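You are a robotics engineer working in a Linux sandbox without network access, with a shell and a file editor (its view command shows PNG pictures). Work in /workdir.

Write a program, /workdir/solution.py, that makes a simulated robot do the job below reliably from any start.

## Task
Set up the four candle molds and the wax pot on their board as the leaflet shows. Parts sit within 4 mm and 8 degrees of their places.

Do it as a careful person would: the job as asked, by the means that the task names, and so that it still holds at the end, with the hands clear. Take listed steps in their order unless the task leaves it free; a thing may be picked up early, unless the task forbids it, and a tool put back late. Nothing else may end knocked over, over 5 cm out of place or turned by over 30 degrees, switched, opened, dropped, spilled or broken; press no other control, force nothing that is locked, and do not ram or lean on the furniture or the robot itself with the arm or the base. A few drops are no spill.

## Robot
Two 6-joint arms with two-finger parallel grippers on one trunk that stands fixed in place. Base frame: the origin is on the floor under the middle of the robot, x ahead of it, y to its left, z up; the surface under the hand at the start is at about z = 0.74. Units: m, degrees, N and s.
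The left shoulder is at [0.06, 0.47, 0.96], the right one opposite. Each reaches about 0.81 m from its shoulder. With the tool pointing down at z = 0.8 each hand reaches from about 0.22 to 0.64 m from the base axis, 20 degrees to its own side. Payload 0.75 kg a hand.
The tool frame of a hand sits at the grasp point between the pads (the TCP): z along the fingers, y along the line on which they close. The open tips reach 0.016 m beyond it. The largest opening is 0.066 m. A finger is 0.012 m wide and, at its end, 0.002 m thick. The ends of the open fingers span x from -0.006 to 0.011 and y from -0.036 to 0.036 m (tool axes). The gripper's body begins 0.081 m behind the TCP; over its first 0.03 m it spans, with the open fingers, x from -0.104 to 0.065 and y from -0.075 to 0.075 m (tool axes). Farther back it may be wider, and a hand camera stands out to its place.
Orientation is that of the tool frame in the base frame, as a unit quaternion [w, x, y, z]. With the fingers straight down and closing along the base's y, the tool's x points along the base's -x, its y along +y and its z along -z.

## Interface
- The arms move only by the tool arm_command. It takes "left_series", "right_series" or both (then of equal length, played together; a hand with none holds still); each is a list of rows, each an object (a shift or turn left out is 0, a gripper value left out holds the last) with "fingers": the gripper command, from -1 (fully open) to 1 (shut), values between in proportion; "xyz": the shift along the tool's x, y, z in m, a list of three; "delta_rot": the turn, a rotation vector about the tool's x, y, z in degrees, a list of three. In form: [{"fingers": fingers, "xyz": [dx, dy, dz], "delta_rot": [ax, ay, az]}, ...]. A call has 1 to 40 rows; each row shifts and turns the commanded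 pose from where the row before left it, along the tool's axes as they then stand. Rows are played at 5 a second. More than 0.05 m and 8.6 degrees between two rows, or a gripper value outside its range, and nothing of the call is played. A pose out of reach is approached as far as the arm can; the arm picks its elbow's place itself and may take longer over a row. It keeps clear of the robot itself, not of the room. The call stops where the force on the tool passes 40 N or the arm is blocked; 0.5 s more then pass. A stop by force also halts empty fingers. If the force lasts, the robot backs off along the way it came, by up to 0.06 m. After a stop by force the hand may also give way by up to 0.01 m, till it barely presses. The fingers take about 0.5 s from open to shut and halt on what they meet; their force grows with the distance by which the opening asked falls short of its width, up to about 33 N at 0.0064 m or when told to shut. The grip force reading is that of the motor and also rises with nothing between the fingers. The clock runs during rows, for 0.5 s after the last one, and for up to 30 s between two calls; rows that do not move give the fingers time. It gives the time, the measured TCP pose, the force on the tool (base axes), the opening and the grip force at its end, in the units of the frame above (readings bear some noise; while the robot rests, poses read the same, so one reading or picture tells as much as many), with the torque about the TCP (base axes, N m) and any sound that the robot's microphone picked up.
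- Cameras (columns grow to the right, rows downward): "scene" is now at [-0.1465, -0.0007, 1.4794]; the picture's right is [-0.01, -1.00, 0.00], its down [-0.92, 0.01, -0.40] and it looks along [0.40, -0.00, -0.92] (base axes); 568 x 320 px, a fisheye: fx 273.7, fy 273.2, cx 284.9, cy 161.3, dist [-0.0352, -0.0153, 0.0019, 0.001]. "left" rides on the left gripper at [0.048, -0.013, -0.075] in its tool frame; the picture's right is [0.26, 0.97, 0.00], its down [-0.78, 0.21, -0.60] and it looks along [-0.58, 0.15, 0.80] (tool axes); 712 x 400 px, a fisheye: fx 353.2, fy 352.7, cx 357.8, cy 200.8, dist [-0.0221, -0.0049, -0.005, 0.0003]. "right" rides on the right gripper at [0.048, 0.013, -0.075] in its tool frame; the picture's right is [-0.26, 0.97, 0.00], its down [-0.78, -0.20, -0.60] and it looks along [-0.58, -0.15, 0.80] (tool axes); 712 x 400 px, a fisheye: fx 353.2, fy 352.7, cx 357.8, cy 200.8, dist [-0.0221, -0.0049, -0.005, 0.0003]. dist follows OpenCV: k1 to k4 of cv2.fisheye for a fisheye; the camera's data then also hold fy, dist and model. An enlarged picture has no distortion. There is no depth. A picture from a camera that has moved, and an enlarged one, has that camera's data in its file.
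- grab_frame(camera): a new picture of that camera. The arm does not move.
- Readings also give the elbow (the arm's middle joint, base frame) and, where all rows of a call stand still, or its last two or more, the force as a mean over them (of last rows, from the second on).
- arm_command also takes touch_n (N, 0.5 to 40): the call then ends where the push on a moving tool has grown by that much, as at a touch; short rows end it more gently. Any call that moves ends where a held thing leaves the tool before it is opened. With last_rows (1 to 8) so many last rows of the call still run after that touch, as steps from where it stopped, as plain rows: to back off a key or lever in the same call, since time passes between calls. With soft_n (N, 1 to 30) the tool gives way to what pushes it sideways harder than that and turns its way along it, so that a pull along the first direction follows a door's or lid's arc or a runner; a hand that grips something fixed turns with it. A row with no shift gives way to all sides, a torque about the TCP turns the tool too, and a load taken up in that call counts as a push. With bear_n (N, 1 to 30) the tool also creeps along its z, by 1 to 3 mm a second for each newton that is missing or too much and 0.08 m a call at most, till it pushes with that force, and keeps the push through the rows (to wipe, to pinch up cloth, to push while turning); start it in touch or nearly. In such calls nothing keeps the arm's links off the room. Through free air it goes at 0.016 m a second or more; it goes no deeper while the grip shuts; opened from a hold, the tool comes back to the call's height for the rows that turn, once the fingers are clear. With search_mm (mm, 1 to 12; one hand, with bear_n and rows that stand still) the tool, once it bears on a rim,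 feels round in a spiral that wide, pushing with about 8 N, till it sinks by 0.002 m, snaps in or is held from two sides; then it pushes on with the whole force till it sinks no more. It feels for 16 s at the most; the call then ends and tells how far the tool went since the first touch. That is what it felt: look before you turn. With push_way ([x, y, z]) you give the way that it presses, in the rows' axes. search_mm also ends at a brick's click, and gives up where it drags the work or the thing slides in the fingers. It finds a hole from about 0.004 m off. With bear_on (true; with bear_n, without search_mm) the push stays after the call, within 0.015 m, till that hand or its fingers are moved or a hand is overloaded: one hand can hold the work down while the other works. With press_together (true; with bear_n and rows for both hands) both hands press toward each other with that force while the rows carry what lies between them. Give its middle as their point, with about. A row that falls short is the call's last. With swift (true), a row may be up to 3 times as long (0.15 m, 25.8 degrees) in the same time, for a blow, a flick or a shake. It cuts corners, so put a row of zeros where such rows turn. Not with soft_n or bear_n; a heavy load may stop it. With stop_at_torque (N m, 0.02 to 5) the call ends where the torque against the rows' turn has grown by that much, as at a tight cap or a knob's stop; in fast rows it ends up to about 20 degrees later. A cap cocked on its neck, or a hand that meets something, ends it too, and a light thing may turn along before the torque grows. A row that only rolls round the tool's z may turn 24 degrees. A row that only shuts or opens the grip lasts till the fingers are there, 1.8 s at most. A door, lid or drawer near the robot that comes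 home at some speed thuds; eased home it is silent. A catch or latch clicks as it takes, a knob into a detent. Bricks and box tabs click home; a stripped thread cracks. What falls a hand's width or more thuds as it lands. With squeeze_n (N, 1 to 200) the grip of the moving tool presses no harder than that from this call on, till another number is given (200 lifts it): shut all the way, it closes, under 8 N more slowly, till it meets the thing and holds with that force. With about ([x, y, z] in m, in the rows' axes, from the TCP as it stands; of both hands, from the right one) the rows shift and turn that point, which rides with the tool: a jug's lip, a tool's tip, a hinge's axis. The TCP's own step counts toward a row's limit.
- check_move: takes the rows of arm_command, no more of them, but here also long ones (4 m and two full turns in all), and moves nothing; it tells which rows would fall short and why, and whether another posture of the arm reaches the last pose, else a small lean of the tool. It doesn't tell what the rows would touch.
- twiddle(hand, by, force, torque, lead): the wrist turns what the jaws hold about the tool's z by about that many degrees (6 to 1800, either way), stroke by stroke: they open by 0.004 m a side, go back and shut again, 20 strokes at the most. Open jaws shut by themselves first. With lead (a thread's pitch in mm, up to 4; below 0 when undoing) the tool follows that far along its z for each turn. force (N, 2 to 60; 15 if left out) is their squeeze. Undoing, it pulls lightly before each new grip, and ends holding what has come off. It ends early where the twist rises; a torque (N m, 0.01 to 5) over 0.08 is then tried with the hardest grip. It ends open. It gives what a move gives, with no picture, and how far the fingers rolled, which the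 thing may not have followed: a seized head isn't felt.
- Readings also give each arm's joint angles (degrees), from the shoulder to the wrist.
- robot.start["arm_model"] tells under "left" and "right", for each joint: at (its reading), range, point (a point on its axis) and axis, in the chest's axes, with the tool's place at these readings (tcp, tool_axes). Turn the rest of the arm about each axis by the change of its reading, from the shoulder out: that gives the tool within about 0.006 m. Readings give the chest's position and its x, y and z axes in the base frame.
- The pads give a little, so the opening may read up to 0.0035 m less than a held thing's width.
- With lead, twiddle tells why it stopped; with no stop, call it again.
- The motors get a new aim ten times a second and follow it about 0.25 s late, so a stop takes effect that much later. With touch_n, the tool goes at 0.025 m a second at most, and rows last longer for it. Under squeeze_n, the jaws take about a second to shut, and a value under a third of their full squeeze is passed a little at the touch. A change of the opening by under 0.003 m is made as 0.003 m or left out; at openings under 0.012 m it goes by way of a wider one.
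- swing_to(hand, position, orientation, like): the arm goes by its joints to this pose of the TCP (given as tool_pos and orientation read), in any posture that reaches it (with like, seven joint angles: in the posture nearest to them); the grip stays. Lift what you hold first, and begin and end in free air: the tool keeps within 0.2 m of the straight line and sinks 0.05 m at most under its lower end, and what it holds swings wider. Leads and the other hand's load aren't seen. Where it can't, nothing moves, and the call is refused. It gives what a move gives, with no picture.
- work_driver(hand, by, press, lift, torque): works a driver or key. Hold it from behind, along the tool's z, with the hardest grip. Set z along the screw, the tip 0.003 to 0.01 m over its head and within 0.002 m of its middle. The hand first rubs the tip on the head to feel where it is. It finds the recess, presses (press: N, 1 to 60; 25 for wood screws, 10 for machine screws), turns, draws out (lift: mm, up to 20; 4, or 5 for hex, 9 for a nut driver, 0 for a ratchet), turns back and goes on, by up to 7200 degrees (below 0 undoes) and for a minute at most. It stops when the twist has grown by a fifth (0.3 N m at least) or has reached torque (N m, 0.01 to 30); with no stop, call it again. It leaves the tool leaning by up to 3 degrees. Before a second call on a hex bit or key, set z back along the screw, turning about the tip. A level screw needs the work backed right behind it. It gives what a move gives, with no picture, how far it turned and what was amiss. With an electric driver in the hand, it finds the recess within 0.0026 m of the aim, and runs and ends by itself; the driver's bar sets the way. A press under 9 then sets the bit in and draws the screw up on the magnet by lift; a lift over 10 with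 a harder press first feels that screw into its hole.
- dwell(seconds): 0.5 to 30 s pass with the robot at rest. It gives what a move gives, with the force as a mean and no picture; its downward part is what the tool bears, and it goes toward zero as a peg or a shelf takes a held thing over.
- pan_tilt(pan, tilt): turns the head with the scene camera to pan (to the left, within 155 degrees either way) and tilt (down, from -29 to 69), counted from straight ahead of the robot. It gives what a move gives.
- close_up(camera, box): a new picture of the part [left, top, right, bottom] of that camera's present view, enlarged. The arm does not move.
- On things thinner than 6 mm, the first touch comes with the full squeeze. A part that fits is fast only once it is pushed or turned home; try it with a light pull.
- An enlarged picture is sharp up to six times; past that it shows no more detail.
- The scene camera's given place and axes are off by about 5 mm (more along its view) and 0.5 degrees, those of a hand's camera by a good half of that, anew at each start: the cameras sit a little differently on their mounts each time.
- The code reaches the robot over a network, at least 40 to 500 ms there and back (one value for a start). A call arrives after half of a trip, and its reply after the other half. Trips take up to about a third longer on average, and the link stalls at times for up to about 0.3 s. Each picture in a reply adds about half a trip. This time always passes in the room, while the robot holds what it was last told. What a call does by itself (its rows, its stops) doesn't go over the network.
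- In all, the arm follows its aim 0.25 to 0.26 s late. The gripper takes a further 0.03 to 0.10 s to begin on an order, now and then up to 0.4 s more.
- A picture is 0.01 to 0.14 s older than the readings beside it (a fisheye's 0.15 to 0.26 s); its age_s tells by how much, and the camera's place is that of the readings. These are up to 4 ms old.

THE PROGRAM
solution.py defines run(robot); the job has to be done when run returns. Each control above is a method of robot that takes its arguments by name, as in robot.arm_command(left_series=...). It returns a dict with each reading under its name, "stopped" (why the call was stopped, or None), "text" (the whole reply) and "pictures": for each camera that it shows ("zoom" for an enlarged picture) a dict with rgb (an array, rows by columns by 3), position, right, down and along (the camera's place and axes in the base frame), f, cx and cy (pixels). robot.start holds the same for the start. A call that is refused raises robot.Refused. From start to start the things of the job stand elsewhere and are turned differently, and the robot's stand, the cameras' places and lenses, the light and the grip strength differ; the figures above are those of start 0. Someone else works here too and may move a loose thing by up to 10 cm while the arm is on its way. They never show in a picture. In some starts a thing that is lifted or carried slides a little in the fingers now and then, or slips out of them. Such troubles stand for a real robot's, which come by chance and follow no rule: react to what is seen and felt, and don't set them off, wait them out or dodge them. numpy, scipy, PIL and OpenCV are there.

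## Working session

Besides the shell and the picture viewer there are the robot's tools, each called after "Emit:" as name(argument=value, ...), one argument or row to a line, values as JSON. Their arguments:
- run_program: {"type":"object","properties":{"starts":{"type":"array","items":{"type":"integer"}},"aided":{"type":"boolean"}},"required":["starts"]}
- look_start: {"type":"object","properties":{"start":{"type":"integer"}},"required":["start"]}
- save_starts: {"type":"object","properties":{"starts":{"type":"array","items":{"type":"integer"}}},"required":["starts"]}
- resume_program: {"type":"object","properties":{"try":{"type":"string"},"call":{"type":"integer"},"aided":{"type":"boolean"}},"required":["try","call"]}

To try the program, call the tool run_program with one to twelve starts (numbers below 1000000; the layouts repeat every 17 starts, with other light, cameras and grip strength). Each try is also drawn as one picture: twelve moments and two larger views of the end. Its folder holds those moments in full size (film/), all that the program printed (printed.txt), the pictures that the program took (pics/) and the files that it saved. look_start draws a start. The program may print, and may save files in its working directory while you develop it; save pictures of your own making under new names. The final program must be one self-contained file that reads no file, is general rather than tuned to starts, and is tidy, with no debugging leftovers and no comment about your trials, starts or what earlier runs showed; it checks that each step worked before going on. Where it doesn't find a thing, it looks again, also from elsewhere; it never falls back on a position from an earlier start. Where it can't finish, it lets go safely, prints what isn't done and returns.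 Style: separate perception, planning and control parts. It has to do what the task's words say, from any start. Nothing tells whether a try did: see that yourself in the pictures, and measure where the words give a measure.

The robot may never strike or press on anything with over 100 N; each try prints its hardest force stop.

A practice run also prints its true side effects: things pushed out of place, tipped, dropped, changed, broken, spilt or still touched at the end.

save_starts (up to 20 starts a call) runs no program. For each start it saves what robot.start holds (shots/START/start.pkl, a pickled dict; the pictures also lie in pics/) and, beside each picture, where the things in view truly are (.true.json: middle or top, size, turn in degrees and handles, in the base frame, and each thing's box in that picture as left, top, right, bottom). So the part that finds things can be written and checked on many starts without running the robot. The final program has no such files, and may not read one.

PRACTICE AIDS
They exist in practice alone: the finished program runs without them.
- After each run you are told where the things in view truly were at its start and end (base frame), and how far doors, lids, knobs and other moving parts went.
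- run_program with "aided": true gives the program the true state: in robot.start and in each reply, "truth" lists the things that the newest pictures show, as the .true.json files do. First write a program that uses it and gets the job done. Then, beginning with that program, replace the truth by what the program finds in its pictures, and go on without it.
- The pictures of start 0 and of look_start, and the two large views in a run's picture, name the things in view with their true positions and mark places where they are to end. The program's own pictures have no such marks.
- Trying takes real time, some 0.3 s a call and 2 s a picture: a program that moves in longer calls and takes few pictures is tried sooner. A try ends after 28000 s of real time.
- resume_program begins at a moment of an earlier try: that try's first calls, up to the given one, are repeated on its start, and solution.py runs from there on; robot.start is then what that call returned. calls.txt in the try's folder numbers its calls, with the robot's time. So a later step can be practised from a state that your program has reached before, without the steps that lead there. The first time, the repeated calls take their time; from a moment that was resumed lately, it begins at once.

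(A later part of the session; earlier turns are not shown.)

View /workdir/view/a.png

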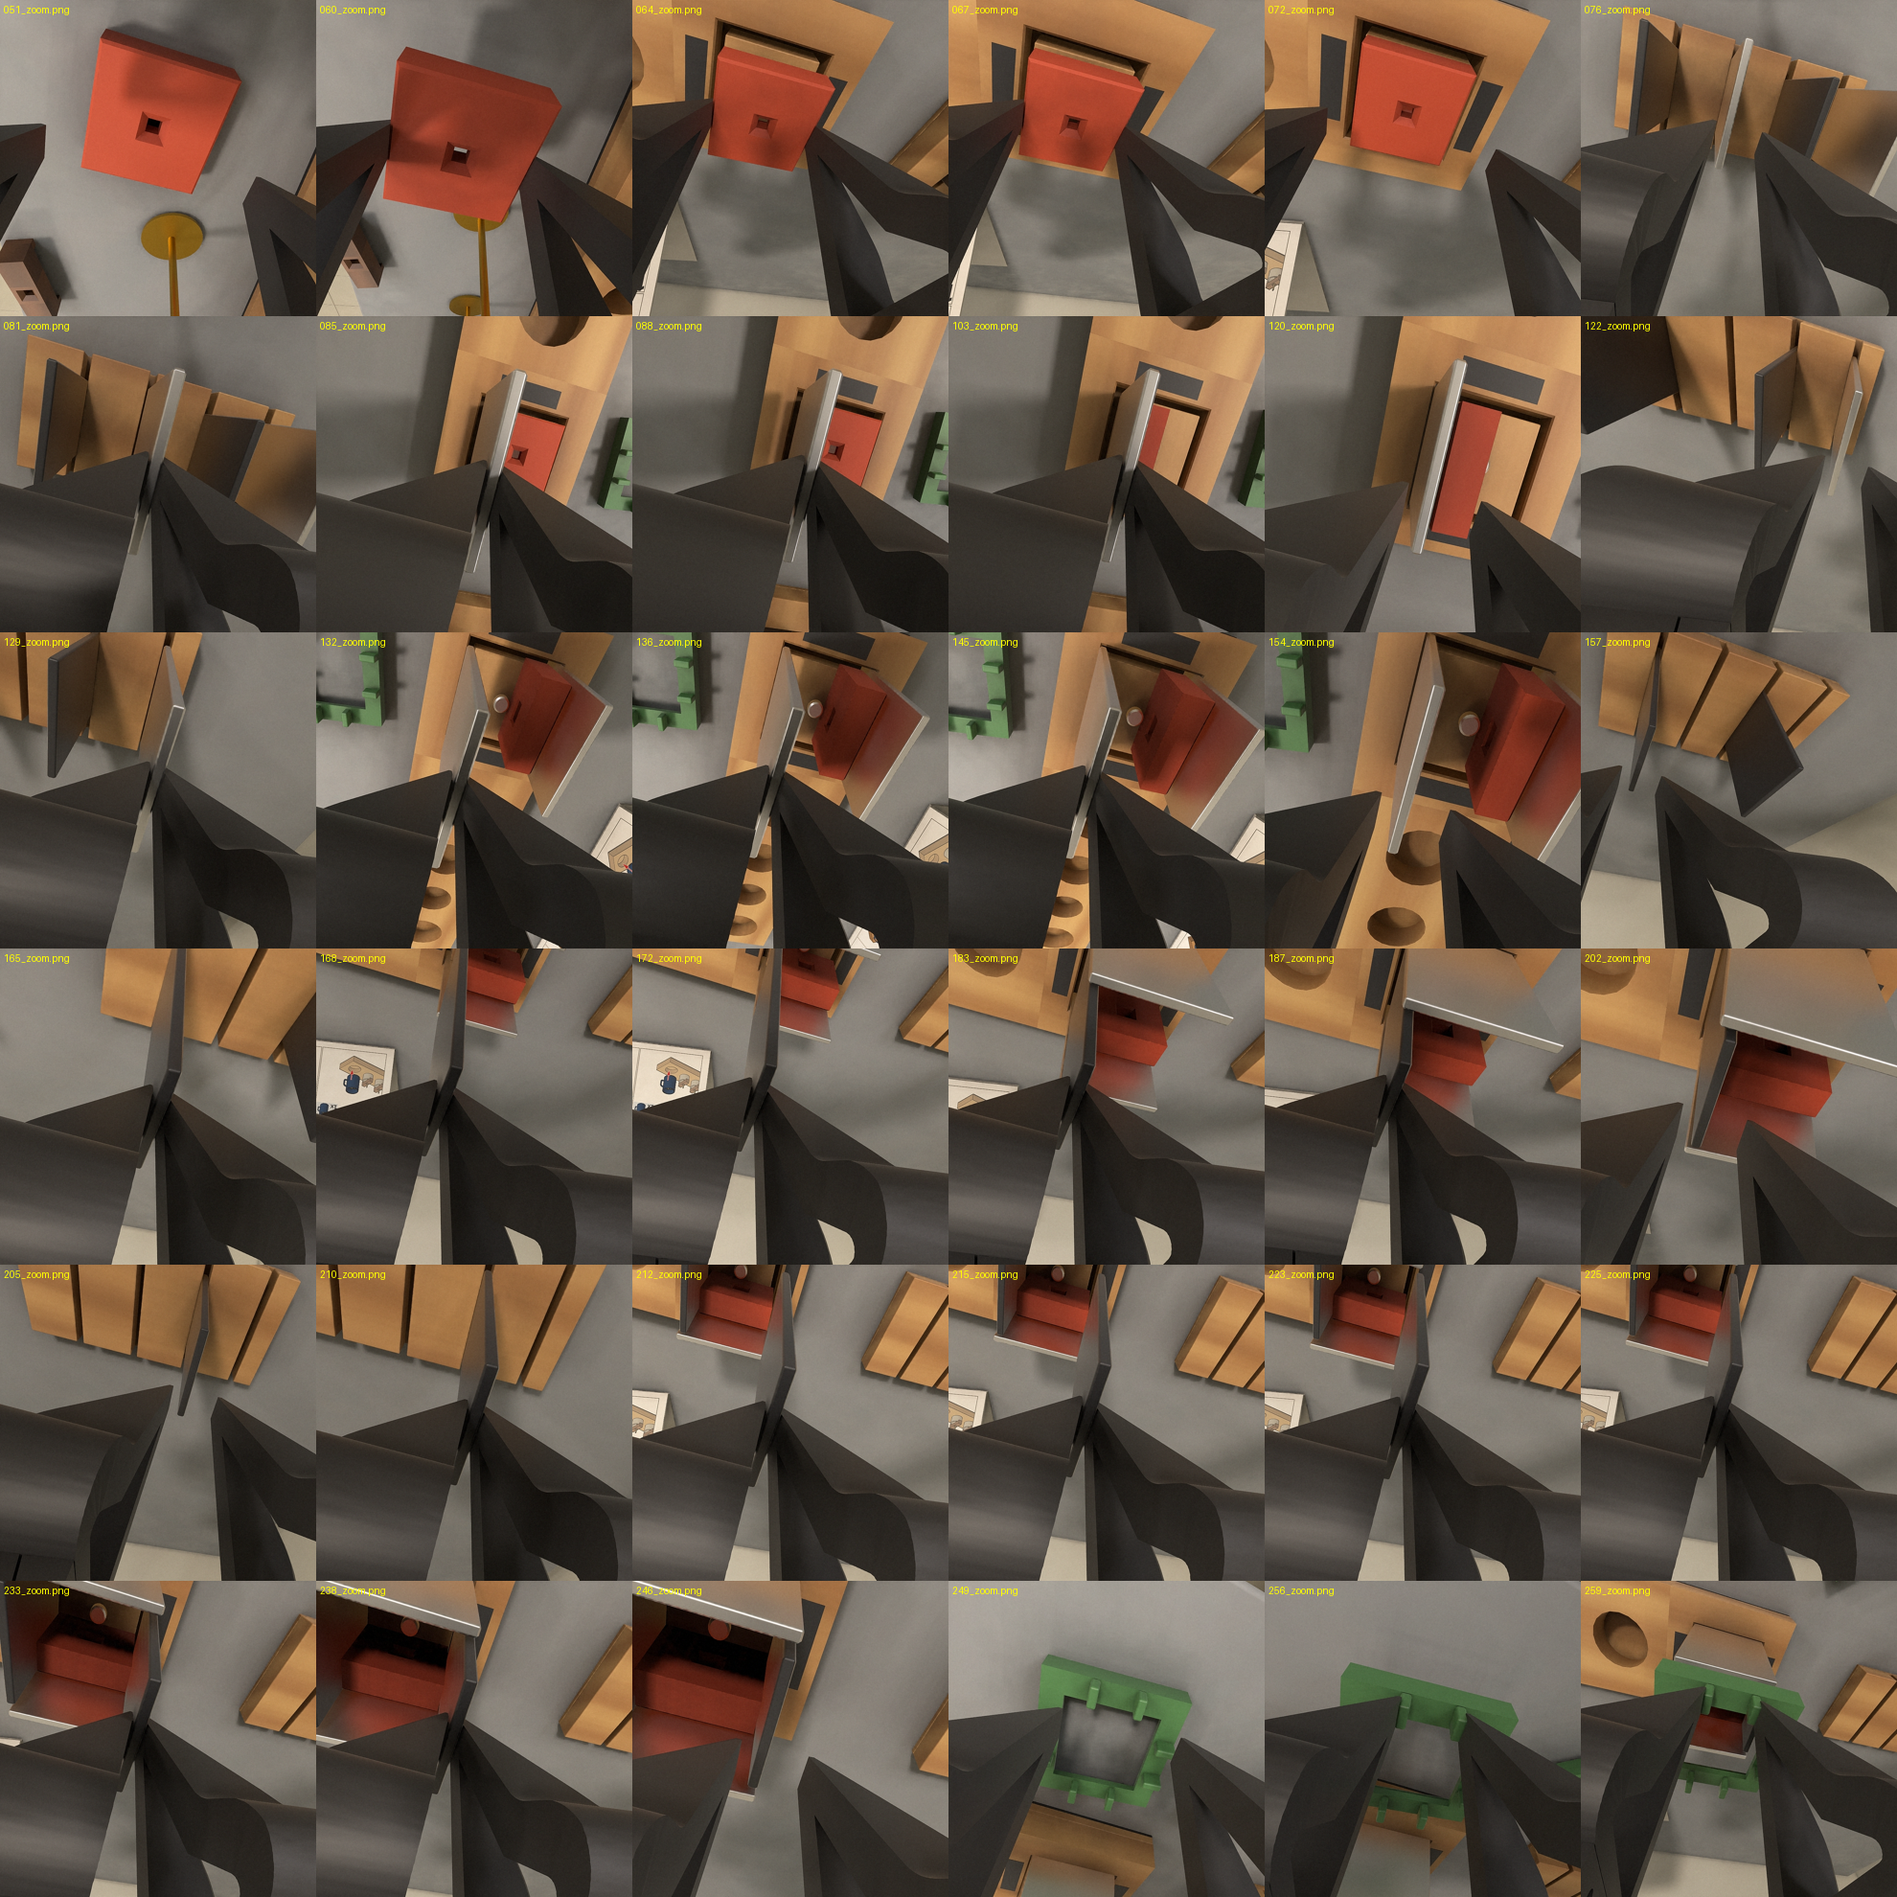

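```bash
cd /workdir; ls runs | tail -8; cat src/70_job.py
```

```text
047_start211
048_start204
048_start210
049_start212
049_start213
049_start214
049_start215
049_start216
# ======================================================================================================================
# The job
# ======================================================================================================================

PARKED = np.array([-21, -18.5, 115.5, 0, 83, -21]) * DEG
# Outward from the shoulder and sideways. An arm that presses down slides outward, so most of them are short.
TRIED_OFFSETS = np.array([(-0.4, 0), (-0.9, 0), (-0.4, 0.9), (-0.4, -0.9), (0.6, 0),
                          (-1.4, 0.8), (-1.4, -0.8), (0, 0)]) * MM
SCAN_SPOTS = np.array(list(itertools.product((0.34, 0.55), (-0.42, -0.14, 0.14, 0.42), (TABLE_Z,))))
CLEAR_HEIGHT = 0.98
INSPECTION_HEIGHT = 0.17
MOST_ATTEMPTS = 12


class Job:
    def __init__(self, robot):
        self.link, self.scene, self.places = Link(robot), Scene(), leaflet_steps()
        self.arms = [Arm(self.link, side) for side in ("left", "right")]
        self.eyes, self.planner = Eyes(self.link, self.scene), Planner(self.scene, self.arms)

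    def run(self):
        for task in (self.work, self.withdraw):
            try:
                task()
            except FAILURES as trouble:
                print(f"Giving up: {trouble}.")
        undone = Counter(place.kind.name for place in self.places if place not in self.scene.placed)
        print("Not in place: " + ", ".join(f"{count} x {name}" for name, count in undone.items()) if undone
              else "All parts are in place.")

    def work(self):
        while len(self.scene.placed) < len(self.places):
            self.next_step()

    def next_step(self):
        """Fills the next place. After a setback it takes stock and tries again, in other postures where it can."""
        setbacks, upset = 0, False
        for arm in self.arms:
            arm.mishaps.clear()
        for _ in range(MOST_ATTEMPTS):
            try:
                if upset:
                    self.recover()
                self.get_bearings(setbacks)
                upset = False
                if self.fill(self.planner.next_place(self.places), setbacks):
                    return
            except FAILURES as trouble:
                print(f"Setback: {trouble}.")
                setbacks, upset = setbacks + 1, True
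                for arm in self.arms:
                    arm.mishaps.append(arm.angles())
        raise Trouble("too many setbacks")

    def withdraw(self):
        """Puts down what is still held and takes the hands away."""
        self.free_hands()
        for arm in self.arms:
            if arm.load:
                self.put_down(arm)
            self.park(arm)

    def free_hands(self):
        """Notes what has slipped from the fingers, and takes the empty hands away."""
        self.link.call("dwell", seconds=1)
        for arm in self.arms:
            if arm.load and arm.width() < 1.5 * MM:
                arm.load.fall()
                arm.load = None
            if not arm.load and not is_parked(arm):
                arm.set_fingers(max(arm.opening, arm.width()))
                with suppress(Trouble):
                    arm.move(backed(arm.pose, 30 * MM))
                self.park(arm)

    def recover(self):
        """Frees the hands after a setback. One that holds a part goes on with the grip as it is, if that shows."""
        self.free_hands()
        for arm in self.arms:
            if arm.load:
                self.travel(arm, climb(arm, arm.angles(), CLEAR_HEIGHT)[-1])
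                seen = self.eyes.find_load(arm)
                arm.grip = Grip(inverse(arm.load.local), arm.grip.width, arm.grip.opening, 0)
                if not seen:
                    self.put_down(arm)

    def get_bearings(self, setbacks):
        """Finds out what isn't known: where the cameras sit, where the things are, how far the readings are off.

        From setback to setback it changes where it looks first and how sure a find has to be, so that a mistaken find
        doesn't keep coming up.
        """
        for arm in self.arms:
            if not arm.mount_measured:
                self.travel(arm, PARKED + np.array([0, 0, 0, 0, 0, 20 * DEG]) * setbacks)
                self.eyes.find_mount(arm)
        least_merit = SURE_MERIT if setbacks % 3 else LEAST_MERIT
        for part in self.scene.lost():
            if setbacks % 3 == 0 and not is_untouched(part):
                part.fell_from = part.handled_at
            if part.fell_from is not None:
                self.look_round(part, least_merit)
        if self.scene.board.lost or (self.scene.lost() and setbacks % 4 < 3):
            for arm in self.arms:
                self.park(arm)
            self.eyes.survey(least_merit)
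        for arm in self.arms[::-1]:
            self.calibrate(arm)
        if self.scene.lost():
            self.comb_table(self.scene.lost()[0].pose[:3, 3], least_merit)

    def calibrate(self, arm):
        tried = []
        while len(arm.calibration.samples) < 5:
            if len(tried) == 10:
                self.scene.board.lost = True
                raise Trouble(f"the {arm.side} camera doesn't find the board")
            tried.append(self.planner.calibration_posture(arm, tried))
            self.go(arm, arm.calibration.forward(tried[-1]))
            self.eyes.calibrate(arm)

    def look_round(self, part, least_merit):
        """Looks for a fallen part from several sides."""
        spot, looks = part.fell_from[:3, 3] - (0, 0, 0.02), []
        arm = self.planner.nearest_arm(spot)
        arm.set_fingers(WIDEST)
        for angles in self.planner.postures_round(arm, spot):
            self.go(arm, arm.calibration.forward(angles))
            looks.append(self.eyes.hand_view(arm, square_round(spot, 0.1), 0))
        if looks:
            self.eyes.find_fallen(part, looks, least_merit)

    def comb_table(self, last_seen, least_merit):
        """Looks for lost things from the hands, outward from where one was last seen."""
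        for spot in sorted(SCAN_SPOTS, key=lambda spot: np.linalg.norm(spot - last_seen)):
            arm = self.planner.nearest_arm(spot)
            if self.scene.lost() and not arm.load and self.look_at(arm, spot, 0.26):
                self.eyes.scan(arm, spot, least_merit)

    def look_at(self, arm, spot, height):
        """Brings a hand's camera to a height above a spot; tells whether it could."""
        postures = self.planner.viewing_postures(arm, [spot], [height])
        if postures:
            self.go(arm, arm.calibration.forward(postures[0]))
        return bool(postures)

    def travel(self, arm, angles):
        arm.follow(self.planner.route(arm, angles), 0.6 if arm.load else 1.0)

    def park(self, arm):
        if not is_parked(arm):
            self.travel(arm, PARKED)

    def go(self, arm, tool, alone=True):
        """Brings a hand to a pose over the top of everything; if alone, with the other hand out of the way."""
        for other in self.arms:
            if other is not arm and alone:
                self.park(other)
        angles = arm.calibration.solve(tool)
        if not np.isfinite(angles).all():
            raise Trouble(f"the {arm.side} arm doesn't reach there")
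        self.travel(arm, angles)

    def fill(self, place, setbacks):
        """Brings a part to a place, or as far as a spot on the table on the way there; tells whether it has arrived.

        A part that no hand can bring there may be a mistaken find, and is then looked for again.
        """
        for part in self.planner.parts_for(place, self.places):
            if self.has_fallen_into(part, place):
                arm = self.planner.nearest_arm(part.middle())
                part.put_on(self.scene.board)
                self.look_at(arm, part.middle(), INSPECTION_HEIGHT)
                return self.confirm(arm, part, place, setbacks)
            if plan := self.planner.plan(part, place, setbacks):
                return self.carry_out(plan, part, place) and self.confirm(plan.put.arm, part, place, setbacks)
            if part.base in self.arms:
                return self.put_down(part.base)
        for part in self.scene.loose(place.kind):
            part.lost = not part.base and (setbacks > 2 or not is_untouched(part))
        raise Trouble(f"no {place.kind.name} is to be seen that a hand can bring to its place")

    def has_fallen_into(self, part, place):
        return (part.fell_from is not None and self.scene.board in part.berths
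                and part.kind.is_near(part.pose, self.scene.seat(place)))

    def carry_out(self, plan, part, place):
        """Follows a plan as long as the part is held as planned; tells whether it has been let go in its place."""
        arm, seat = plan.put.arm, inverse(self.scene.board.pose) @ plan.put.where
        if not plan.take.arm.load:
            self.take(plan.take, part)
        if plan.take.arm.grip is not plan.take.grip:
            return False
        for giving, taking in plan.meetings:
            self.hand_over(giving, taking)
        if plan.arrives:
            self.insert(arm, seat, place)
        else:
            self.go(arm, arm.pose_for(raised(plan.put.where, HOVER)))
            self.eyes.check_load(arm)
            self.set_down(arm, plan.put.where)
        return plan.arrives

    def confirm(self, arm, part, place, setbacks):
        """Checks that a part is all the way down in its place, in doubt with a second look from higher up."""
        seat, slack = part.berths[self.scene.board], (2.5 + 0.6 * setbacks) * MM
        support = self.eyes.find_seated(arm, part)
        if (support < 0.65 or not sits(part, seat, slack)) and self.look_at(arm, part.middle(), INSPECTION_HEIGHT):
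            support = self.eyes.find_seated(arm, part)
        if support > 0.4 and sits(part, seat, slack):
            self.scene.placed[place] = part
            print(f"Placed a {part.kind.name}.")
            return True
        part.fall()
        if support > 0.75:
            part.lost, part.berths = False, {}
        raise Trouble(f"the {part.kind.name} doesn't sit in its place")

    def close_on(self, arm, grip, part):
        """Goes in from the stand-off and shuts the fingers on the part, which they centre and square up."""
        tool = part.pose @ grip.tool
        arm.settle(backed(tool, STAND_OFF / 2), FINGER_TIP, 1.2 * MM)
        arm.move(tool, 0.3)
        arm.settle(tool, FINGER_TIP, 0.8 * MM)
        if arm.miss(tool, FINGER_TIP) > 5 * MM:
            raise Trouble(f"the fingers don't get round the {part.kind.name}")
        arm.set_fingers(0.0)
        if not max(1.5 * MM, grip.width - 4.5 * MM) < arm.width() < grip.width + 2.5 * MM:
            arm.set_fingers(grip.opening)
            raise Trouble(f"the fingers missed the {part.kind.name}")
        off = step_between(TIPS, inverse(arm.pose) @ tool @ TIPS) * (1, 0, 1, 0, 1, 0)
        if grip.squared and arm.width() < grip.squared.width + 0.3 * MM:
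            grip = grip.squared
        arm.load, arm.grip, arm.first_hold = part, grip, nudged(TIPS, off) @ inverse(grip.tool @ TIPS)
        part.base, part.local, part.fell_from = arm, arm.first_hold, None

    def take(self, stance, part):
        arm, part.pose, part.handled_at = stance.arm, stance.where, stance.where
        arm.set_fingers(stance.grip.opening)
        self.go(arm, backed(stance.tool(), STAND_OFF))
        self.eyes.find_part(arm, part)
        self.close_on(arm, stance.grip, part)
        arm.move(raised(arm.pose, LIFT), 0.25, free=False)
        self.eyes.check_load(arm)

    def let_go(self, arm):
        arm.load = None
        arm.set_fingers(arm.grip.opening)
        arm.move(backed(arm.pose, STAND_OFF), 0.4)

    def hand_over(self, giving, taking):
        giver, taker, part = giving.arm, taking.arm, giving.arm.load
        self.go(giver, giver.pose_for(giving.where))
        self.eyes.check_load(giver)
        giver.first_hold = part.local = part.local @ inverse(giving.where) @ taking.where
        taker.set_fingers(taking.grip.opening)
        self.go(taker, backed(part.pose @ taking.grip.tool, STAND_OFF), alone=False)
        self.eyes.find_part(taker, part)
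        self.close_on(taker, taking.grip, part)
        self.let_go(giver)
        giver.move(backed(giver.pose, STAND_OFF))
        self.park(giver)
        self.eyes.check_load(taker)

    def set_down(self, arm, where):
        self.lower(arm, where, 0)
        arm.load.base, arm.load.local = None, shifted(where, (arm.load.pose - where)[:3, 3] * (1, 1, 0))
        self.let_go(arm)

    def put_down(self, arm):
        """Gets rid of a load that can't be taken any farther as it is held. It may topple once it is let go."""
        part, where = arm.load, self.planner.resting_place(arm)
        self.go(arm, arm.pose_for(raised(where, HOVER)))
        self.set_down(arm, where)
        part.fall()

    def lower(self, arm, seat, end):
        """Lowers the load in growing strides to a height above a seat, or till something bears it; gives its height."""
        height = aimed = arm.load.pose[2, 3] - seat[2, 3]
        stride, unloaded = 8 * MM, arm.upward_force()
        while height > end + 1.5 * MM:
            goal = (end or -2.5 * MM) if aimed > end else aimed - 3 * MM
            aimed, stride = aimed - stride if aimed - stride > goal + 2 * MM else goal, min(stride + 2 * MM, 16 * MM)
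            arm.move(arm.pose_for(raised(seat, aimed)), 0.2, free=False)
            height = arm.load.pose[2, 3] - seat[2, 3]
            if height - aimed > (2.5 if arm.upward_force() > unloaded + 4.5 else 9) * MM:
                break
        return height

    def line_up(self, arm, seat, gates, gate, height, attempt):
        """Brings the load's foot to a height just above a gate, and gives the seat as it has to be aimed for there."""
        board, free = self.scene.board, gate == max(gates)
        for _ in range(3):
            self.eyes.watch(arm, raised(board.pose @ seat, gate)[:3, 3], gates[gate], free, attempt > 0)
            goal = board.pose @ shifted(seat, self.planner.guides_offset(gates[gate]))
            goal = shifted(goal, TRIED_OFFSETS[attempt] @ arm.outward_and_sideways())
            tool, foot = arm.pose_for(raised(goal, height)), arm.load.local[:3, 3]
            near = arm.miss(tool, foot) < 2.5 * MM or not free
            arm.settle(tool, foot, (0.6 if near else 1.5) * MM, free)
            if near:
                break
        return goal

    def pass_gate(self, arm, seat, gates, gate):
        """Lowers the load through a gate to the next one or to its seat, trying to each side where it is held up."""
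        end, rim = max((other + 3 * MM for other in gates if other < gate), default=0), gate
        for attempt in range(len(TRIED_OFFSETS)):
            goal = self.line_up(arm, seat, gates, gate, rim + 3 * MM, attempt)
            height = self.lower(arm, goal, end)
            if height < end + np.clip(0.4 * (gate - end), (1.9 + 0.3 * attempt) * MM, 8 * MM):
                return
            rim = max(gate, height)
            arm.move(arm.pose_for(raised(goal, rim + 4 * MM)), free=False)
        raise Trouble(f"the {arm.load.kind.name} doesn't go in")

    def insert(self, arm, seat, place):
        """Puts the load into a place; the seat is that of the place, turned or canted as the load is to go in."""
        board, part = self.scene.board, arm.load
        self.go(arm, arm.pose_for(raised(board.pose @ seat, max(place.gates) + HOVER)))
        part.berths[board] = part.kind.nearest_alike(place.seat, seat)
        for gate in sorted(place.gates, reverse=True):
            self.pass_gate(arm, seat, place.gates, gate)
        part.put_on(board)
        self.let_go(arm)


def sits(part, seat, slack):
    """Whether a part is near a seat on its base, with no corner higher than it belongs by more than the slack."""
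    rise = carry(part.local, part.shape.corners)[:, 2] - carry(seat, part.shape.corners)[:, 2]
    return part.kind.is_near(part.local, seat) and rise.max() < slack


def is_parked(arm):
    return np.abs(arm.angles() - PARKED).max() < 5 * DEG


def run(robot):
    Job(robot).run()
```

```bash
cd /workdir; cat src/22_kinds.py; cat runs/049_start216/printed.txt | head -50
```

```text
DOWN = pose(turn=np.diag([-1.0, 1.0, -1.0]))
WIDEST = 66 * MM


@dataclass(eq=False)
class Grip:
    """A way to hold a part: the tool's pose in the part's frame, the width held and the opening to come and go with.

    Fingers that close askew may turn the part square with them, which makes the grip its squared one.
    """
    tool: np.ndarray
    width: float
    opening: float
    cost: float
    squared: "Grip" = None


def grips(centre, width, across=0, tilts=range(-45, 46, 5), cost=0.0, rolled=0, deeper=0, room=14):
    """Grips with the fingertips on both sides of a centre, or so much deeper, coming down the part's z.

    They close along its y, turned by across degrees about its z and rolled about its x. The hand is tilted about the
    line on which it closes, and opens wider than the width by some room.
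    """
    return [Grip(pose(np.array(centre) * MM, (rolled * DEG, 0, 0)) @ upright(0, 0, 0, (across + flip) * DEG) @ DOWN
                 @ pose(turn=(0, tilt * DEG, 0)) @ pose((0, 0, deeper * MM) - FINGER_TIP),
                 width * MM, min(WIDEST, (width + room) * MM), cost)
            for flip, tilt in itertools.product((0, 180), tilts)]


@dataclass(eq=False)
class Kind:
    """A kind of thing. It looks the same so many times in a turn as it has folds; a round one has none.

    The side grips serve to pass it from hand to hand, the spare ones to pick it up where it has fallen over.
    It can rest on the table tipped about its x by one of the tips. For more reach it may be put in canted about its x
    by one of the cants, and settles level when let go. Both are in degrees.
    """
    name: str
    shape: Shape
    folds: int
    grips: list = ()
    side_grips: list = ()
    spare_grips: list = ()
    tips: tuple = (0,)
    cants: tuple = (0,)

    def __post_init__(self):
        self.side_grips = list(filter(self.fits, self.side_grips))
        self.spare_grips = list(filter(self.fits, self.spare_grips))
        self.grips = list(filter(self.fits, self.grips)) + self.side_grips

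    def fits(self, grip):
        """Whether the open hand stays clear of the thing."""
        return hand_shape(round(grip.opening, 3)).distance(carry(inverse(grip.tool), self.shape.skin)).min() > 2 * MM

    def alike(self, where):
        """The poses in which the thing looks as it does in this one."""
        count = self.folds or 24
        return np.array([where @ pose(turn=(0, 0, 2 * np.pi * i / count)) for i in range(count)])

    def resting(self, turned):
        """The pose, turned like this one, in which the thing touches the ground with its middle over the origin."""
        corners = self.shape.corners @ turned[:3, :3].T
        return pose(-np.r_[turned[:2, :3] @ self.shape.middle, corners[:, 2].min()], turned[:3, :3])

    def nearest_alike(self, where, other):
        return min(self.alike(where), key=lambda alike: apart(alike, other)[1])

    def is_near(self, where, seat):
        """Whether a pose is within the task's tolerance of a seat, with a little to spare."""
        step = step_between(self.nearest_alike(seat, where), where) * (1, 1, 1, 1, 1, bool(self.folds))
        return np.linalg.norm(step[:3]) < 3.5 * MM and np.linalg.norm(step[3:]) < 7 * DEG


def panel(name, width):
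    at_top = grips((0, 0, 87), 4) + grips((0, 0, 90), width, 90, cost=2)
    low_down = [grip for z in (45, 68) for grip in grips((width / 2 - 10, 0, z), 4, tilts=range(-80, 81, 5), cost=3)]
    from_side = grips((width / 2 - 11, 0, 45), 4, tilts=(-110, -90, 90, 110), cost=1)
    by_edges = [grip for z in (50, 65) for grip in grips((0, 0, z), width, 90, range(30, 151, 10), 2, deeper=2.3)]
    return Kind(name, Shape().bevelled_box(width / 2, 2, 100, 0.5), 2, at_top + low_down, from_side, by_edges, (90,))


def beam(name, colour, half, offset, cants, by_ends=()):
    """The bridge or a wick bar. It is gripped across its middle or, for more reach, to one side or askew."""
    across = [grip for x in (0, -offset, offset) for grip in grips((x, 0, 11), 16, cost=(x / 8) ** 2)]
    askew, tilts = [], range(-30, 31, 10)
    for x, rolled in itertools.product((0, -offset, offset), (-36, -28, -18, 18, 28, 36)):
        pairs = zip(grips((x, 0, 10), 18.7, 0, tilts, abs(rolled) / 3 + abs(x) / 8, rolled, 2, 12),
                    grips((x, 0, 10), 16, 0, tilts, deeper=1))
        askew += [replace(grip, squared=squared) for grip, squared in pairs]
    overturned = [grip for x in (12 - half, half - 12) for rolled, width in ((90, 14), (-90, 14), (180, 16))
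                  for grip in grips((x, 0, 11), width, 0, range(-45, 46, 15), 2, rolled, 2)]
    return Kind(name, beam_shape(colour, half), 2, [*across, *by_ends, *askew], (), overturned, (0, 90, 180), cants)


BOARD = Kind("board", board_shape(), 1)
RACK = Kind("rack", rack_shape(), 1)
BLOCK = Kind("pin block", Shape("wood").box(22, 22, 0, 30), 4)
LEAFLET = Kind("leaflet", leaflet_shape(), 1)
SEAL = Kind("floor seal", seal_shape(), 4, grips((0, 0, 8), 49.2))
WIDE_PANEL, NARROW_PANEL = panel("wide panel", 59), panel("narrow panel", 49)
COLLAR = Kind("collar", collar_shape(), 4, grips((29.5, 0, 18.5), 25, tilts=range(-35, 36, 5)))
BRIDGE = beam("bridge", "green", 40, 13, (0, -4, 4, -8, 8, -12, 12))
LONG_PIN = Kind("long wick pin", long_pin_shape(), 0,
                grips((0, 0, 106), 14) + grips((0, 0, 70), 4, tilts=range(-80, 81, 10), cost=3),
                grips((-3, 0, 70), 4, tilts=(-90, 90), cost=1) + grips((-3, 0, 40), 4, tilts=(-110, 110), cost=1),
                grips((0, 0, 106), 14, tilts=range(50, 131, 10), deeper=3), (87,))
MOLD = Kind("votive mold", Shape().cylinder(20.6, 0.5, 50, 23).circle(20.1, 50), 0, grips((0, 0, 38), 45),
            spare_grips=grips((0, 0, 30), 44, tilts=range(45, 66, 5), cost=2), tips=(0, 87))
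SHORT_PIN = Kind("short wick pin", short_pin_shape(), 0, grips((0, 0, 68), 4, tilts=range(-45, 31, 5)),
                 spare_grips=grips((0, 0, 32), 4, tilts=range(50, 121, 10), cost=2, deeper=3), tips=(0, 102))
BAR = beam("wick bar", "brown", 29, 16, (0, -4, 4, -8, 8),
           grips((0, 0, 11), 58, 90, cost=2) + grips((0, 0, 14), 58, 90, cost=14))
POT = Kind("wax pot", with_handle(Shape("blue").cylinder(27.4, 1.3, 74).circle(24.3, 74)), 1,
           grips((0, 0, 58), 54.8) + grips((0, 0, 58), 54.8, 30, cost=0.5) + grips((0, 0, 58), 54.8, -30, cost=0.5))
HANDLE, POT_BODY = with_handle(Shape("blue", 1.0)), Shape().cylinder(27.4, 0, 74)


@dataclass(eq=False)
class Place:
    """Where a part belongs in the board's frame.

    The gates are the heights above that seat at which it enters something on its way down, each with the places
    of the parts that it has to fit there.
    """
    kind: Kind
    seat: np.ndarray
    gates: dict


def leaflet_steps():
    """The places of all parts, in the leaflet's order."""
    def add(kind, x, y, z, yaw, gates):
        places.append(Place(kind, upright(x * MM, y * MM, z * MM, yaw * DEG), {h * MM: on for h, on in gates.items()}))
        return places[-1]

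    places = []
    seal = add(SEAL, PILLAR_X, 0, BOARD_TOP, 0, {6: []})
    wide = [add(WIDE_PANEL, PILLAR_X, y, BOARD_FLOOR, 0, {36: [seal], 20: []}) for y in (27.3, -27.3)]
    narrow = [add(NARROW_PANEL, PILLAR_X + x, 0, BOARD_FLOOR, 90, {100: wide, 36: [seal], 20: []})
              for x in (27.3, -27.3)]
    collar = add(COLLAR, PILLAR_X, 0, 98, 0, {10: wide + narrow})
    bridge = add(BRIDGE, PILLAR_X, 0, 108, 0, {11: [collar], 4: [collar]})
    add(LONG_PIN, PILLAR_X, 0, 34, 0, {92: [bridge], 10: []})
    molds = [add(MOLD, x, 0, BOARD_FLOOR, 0, {20: []}) for x in POCKET_XS]
    pins = [add(SHORT_PIN, x, 0, 12, 0, {46: [mold]}) for x, mold in zip(POCKET_XS, molds)]
    for x, mold, pin in zip(POCKET_XS, molds, pins):
        add(BAR, x, 0, 54, 90, {38: [pin], 4: [mold]})
    add(POT, POT_X, 0, BOARD_FLOOR, 0, {20: []})
    return places
Placed a floor seal.
Placed a wide panel.
Placed a wide panel.
Placed a narrow panel.
Placed a narrow panel.
Placed a collar.
Placed a bridge.
Placed a long wick pin.
Placed a votive mold.
Placed a votive mold.
Placed a votive mold.
Placed a short wick pin.
Placed a short wick pin.
Placed a short wick pin.
Placed a wick bar.
Placed a wick bar.
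Placed a wick bar.
Placed a wax pot.
All parts are in place.
```

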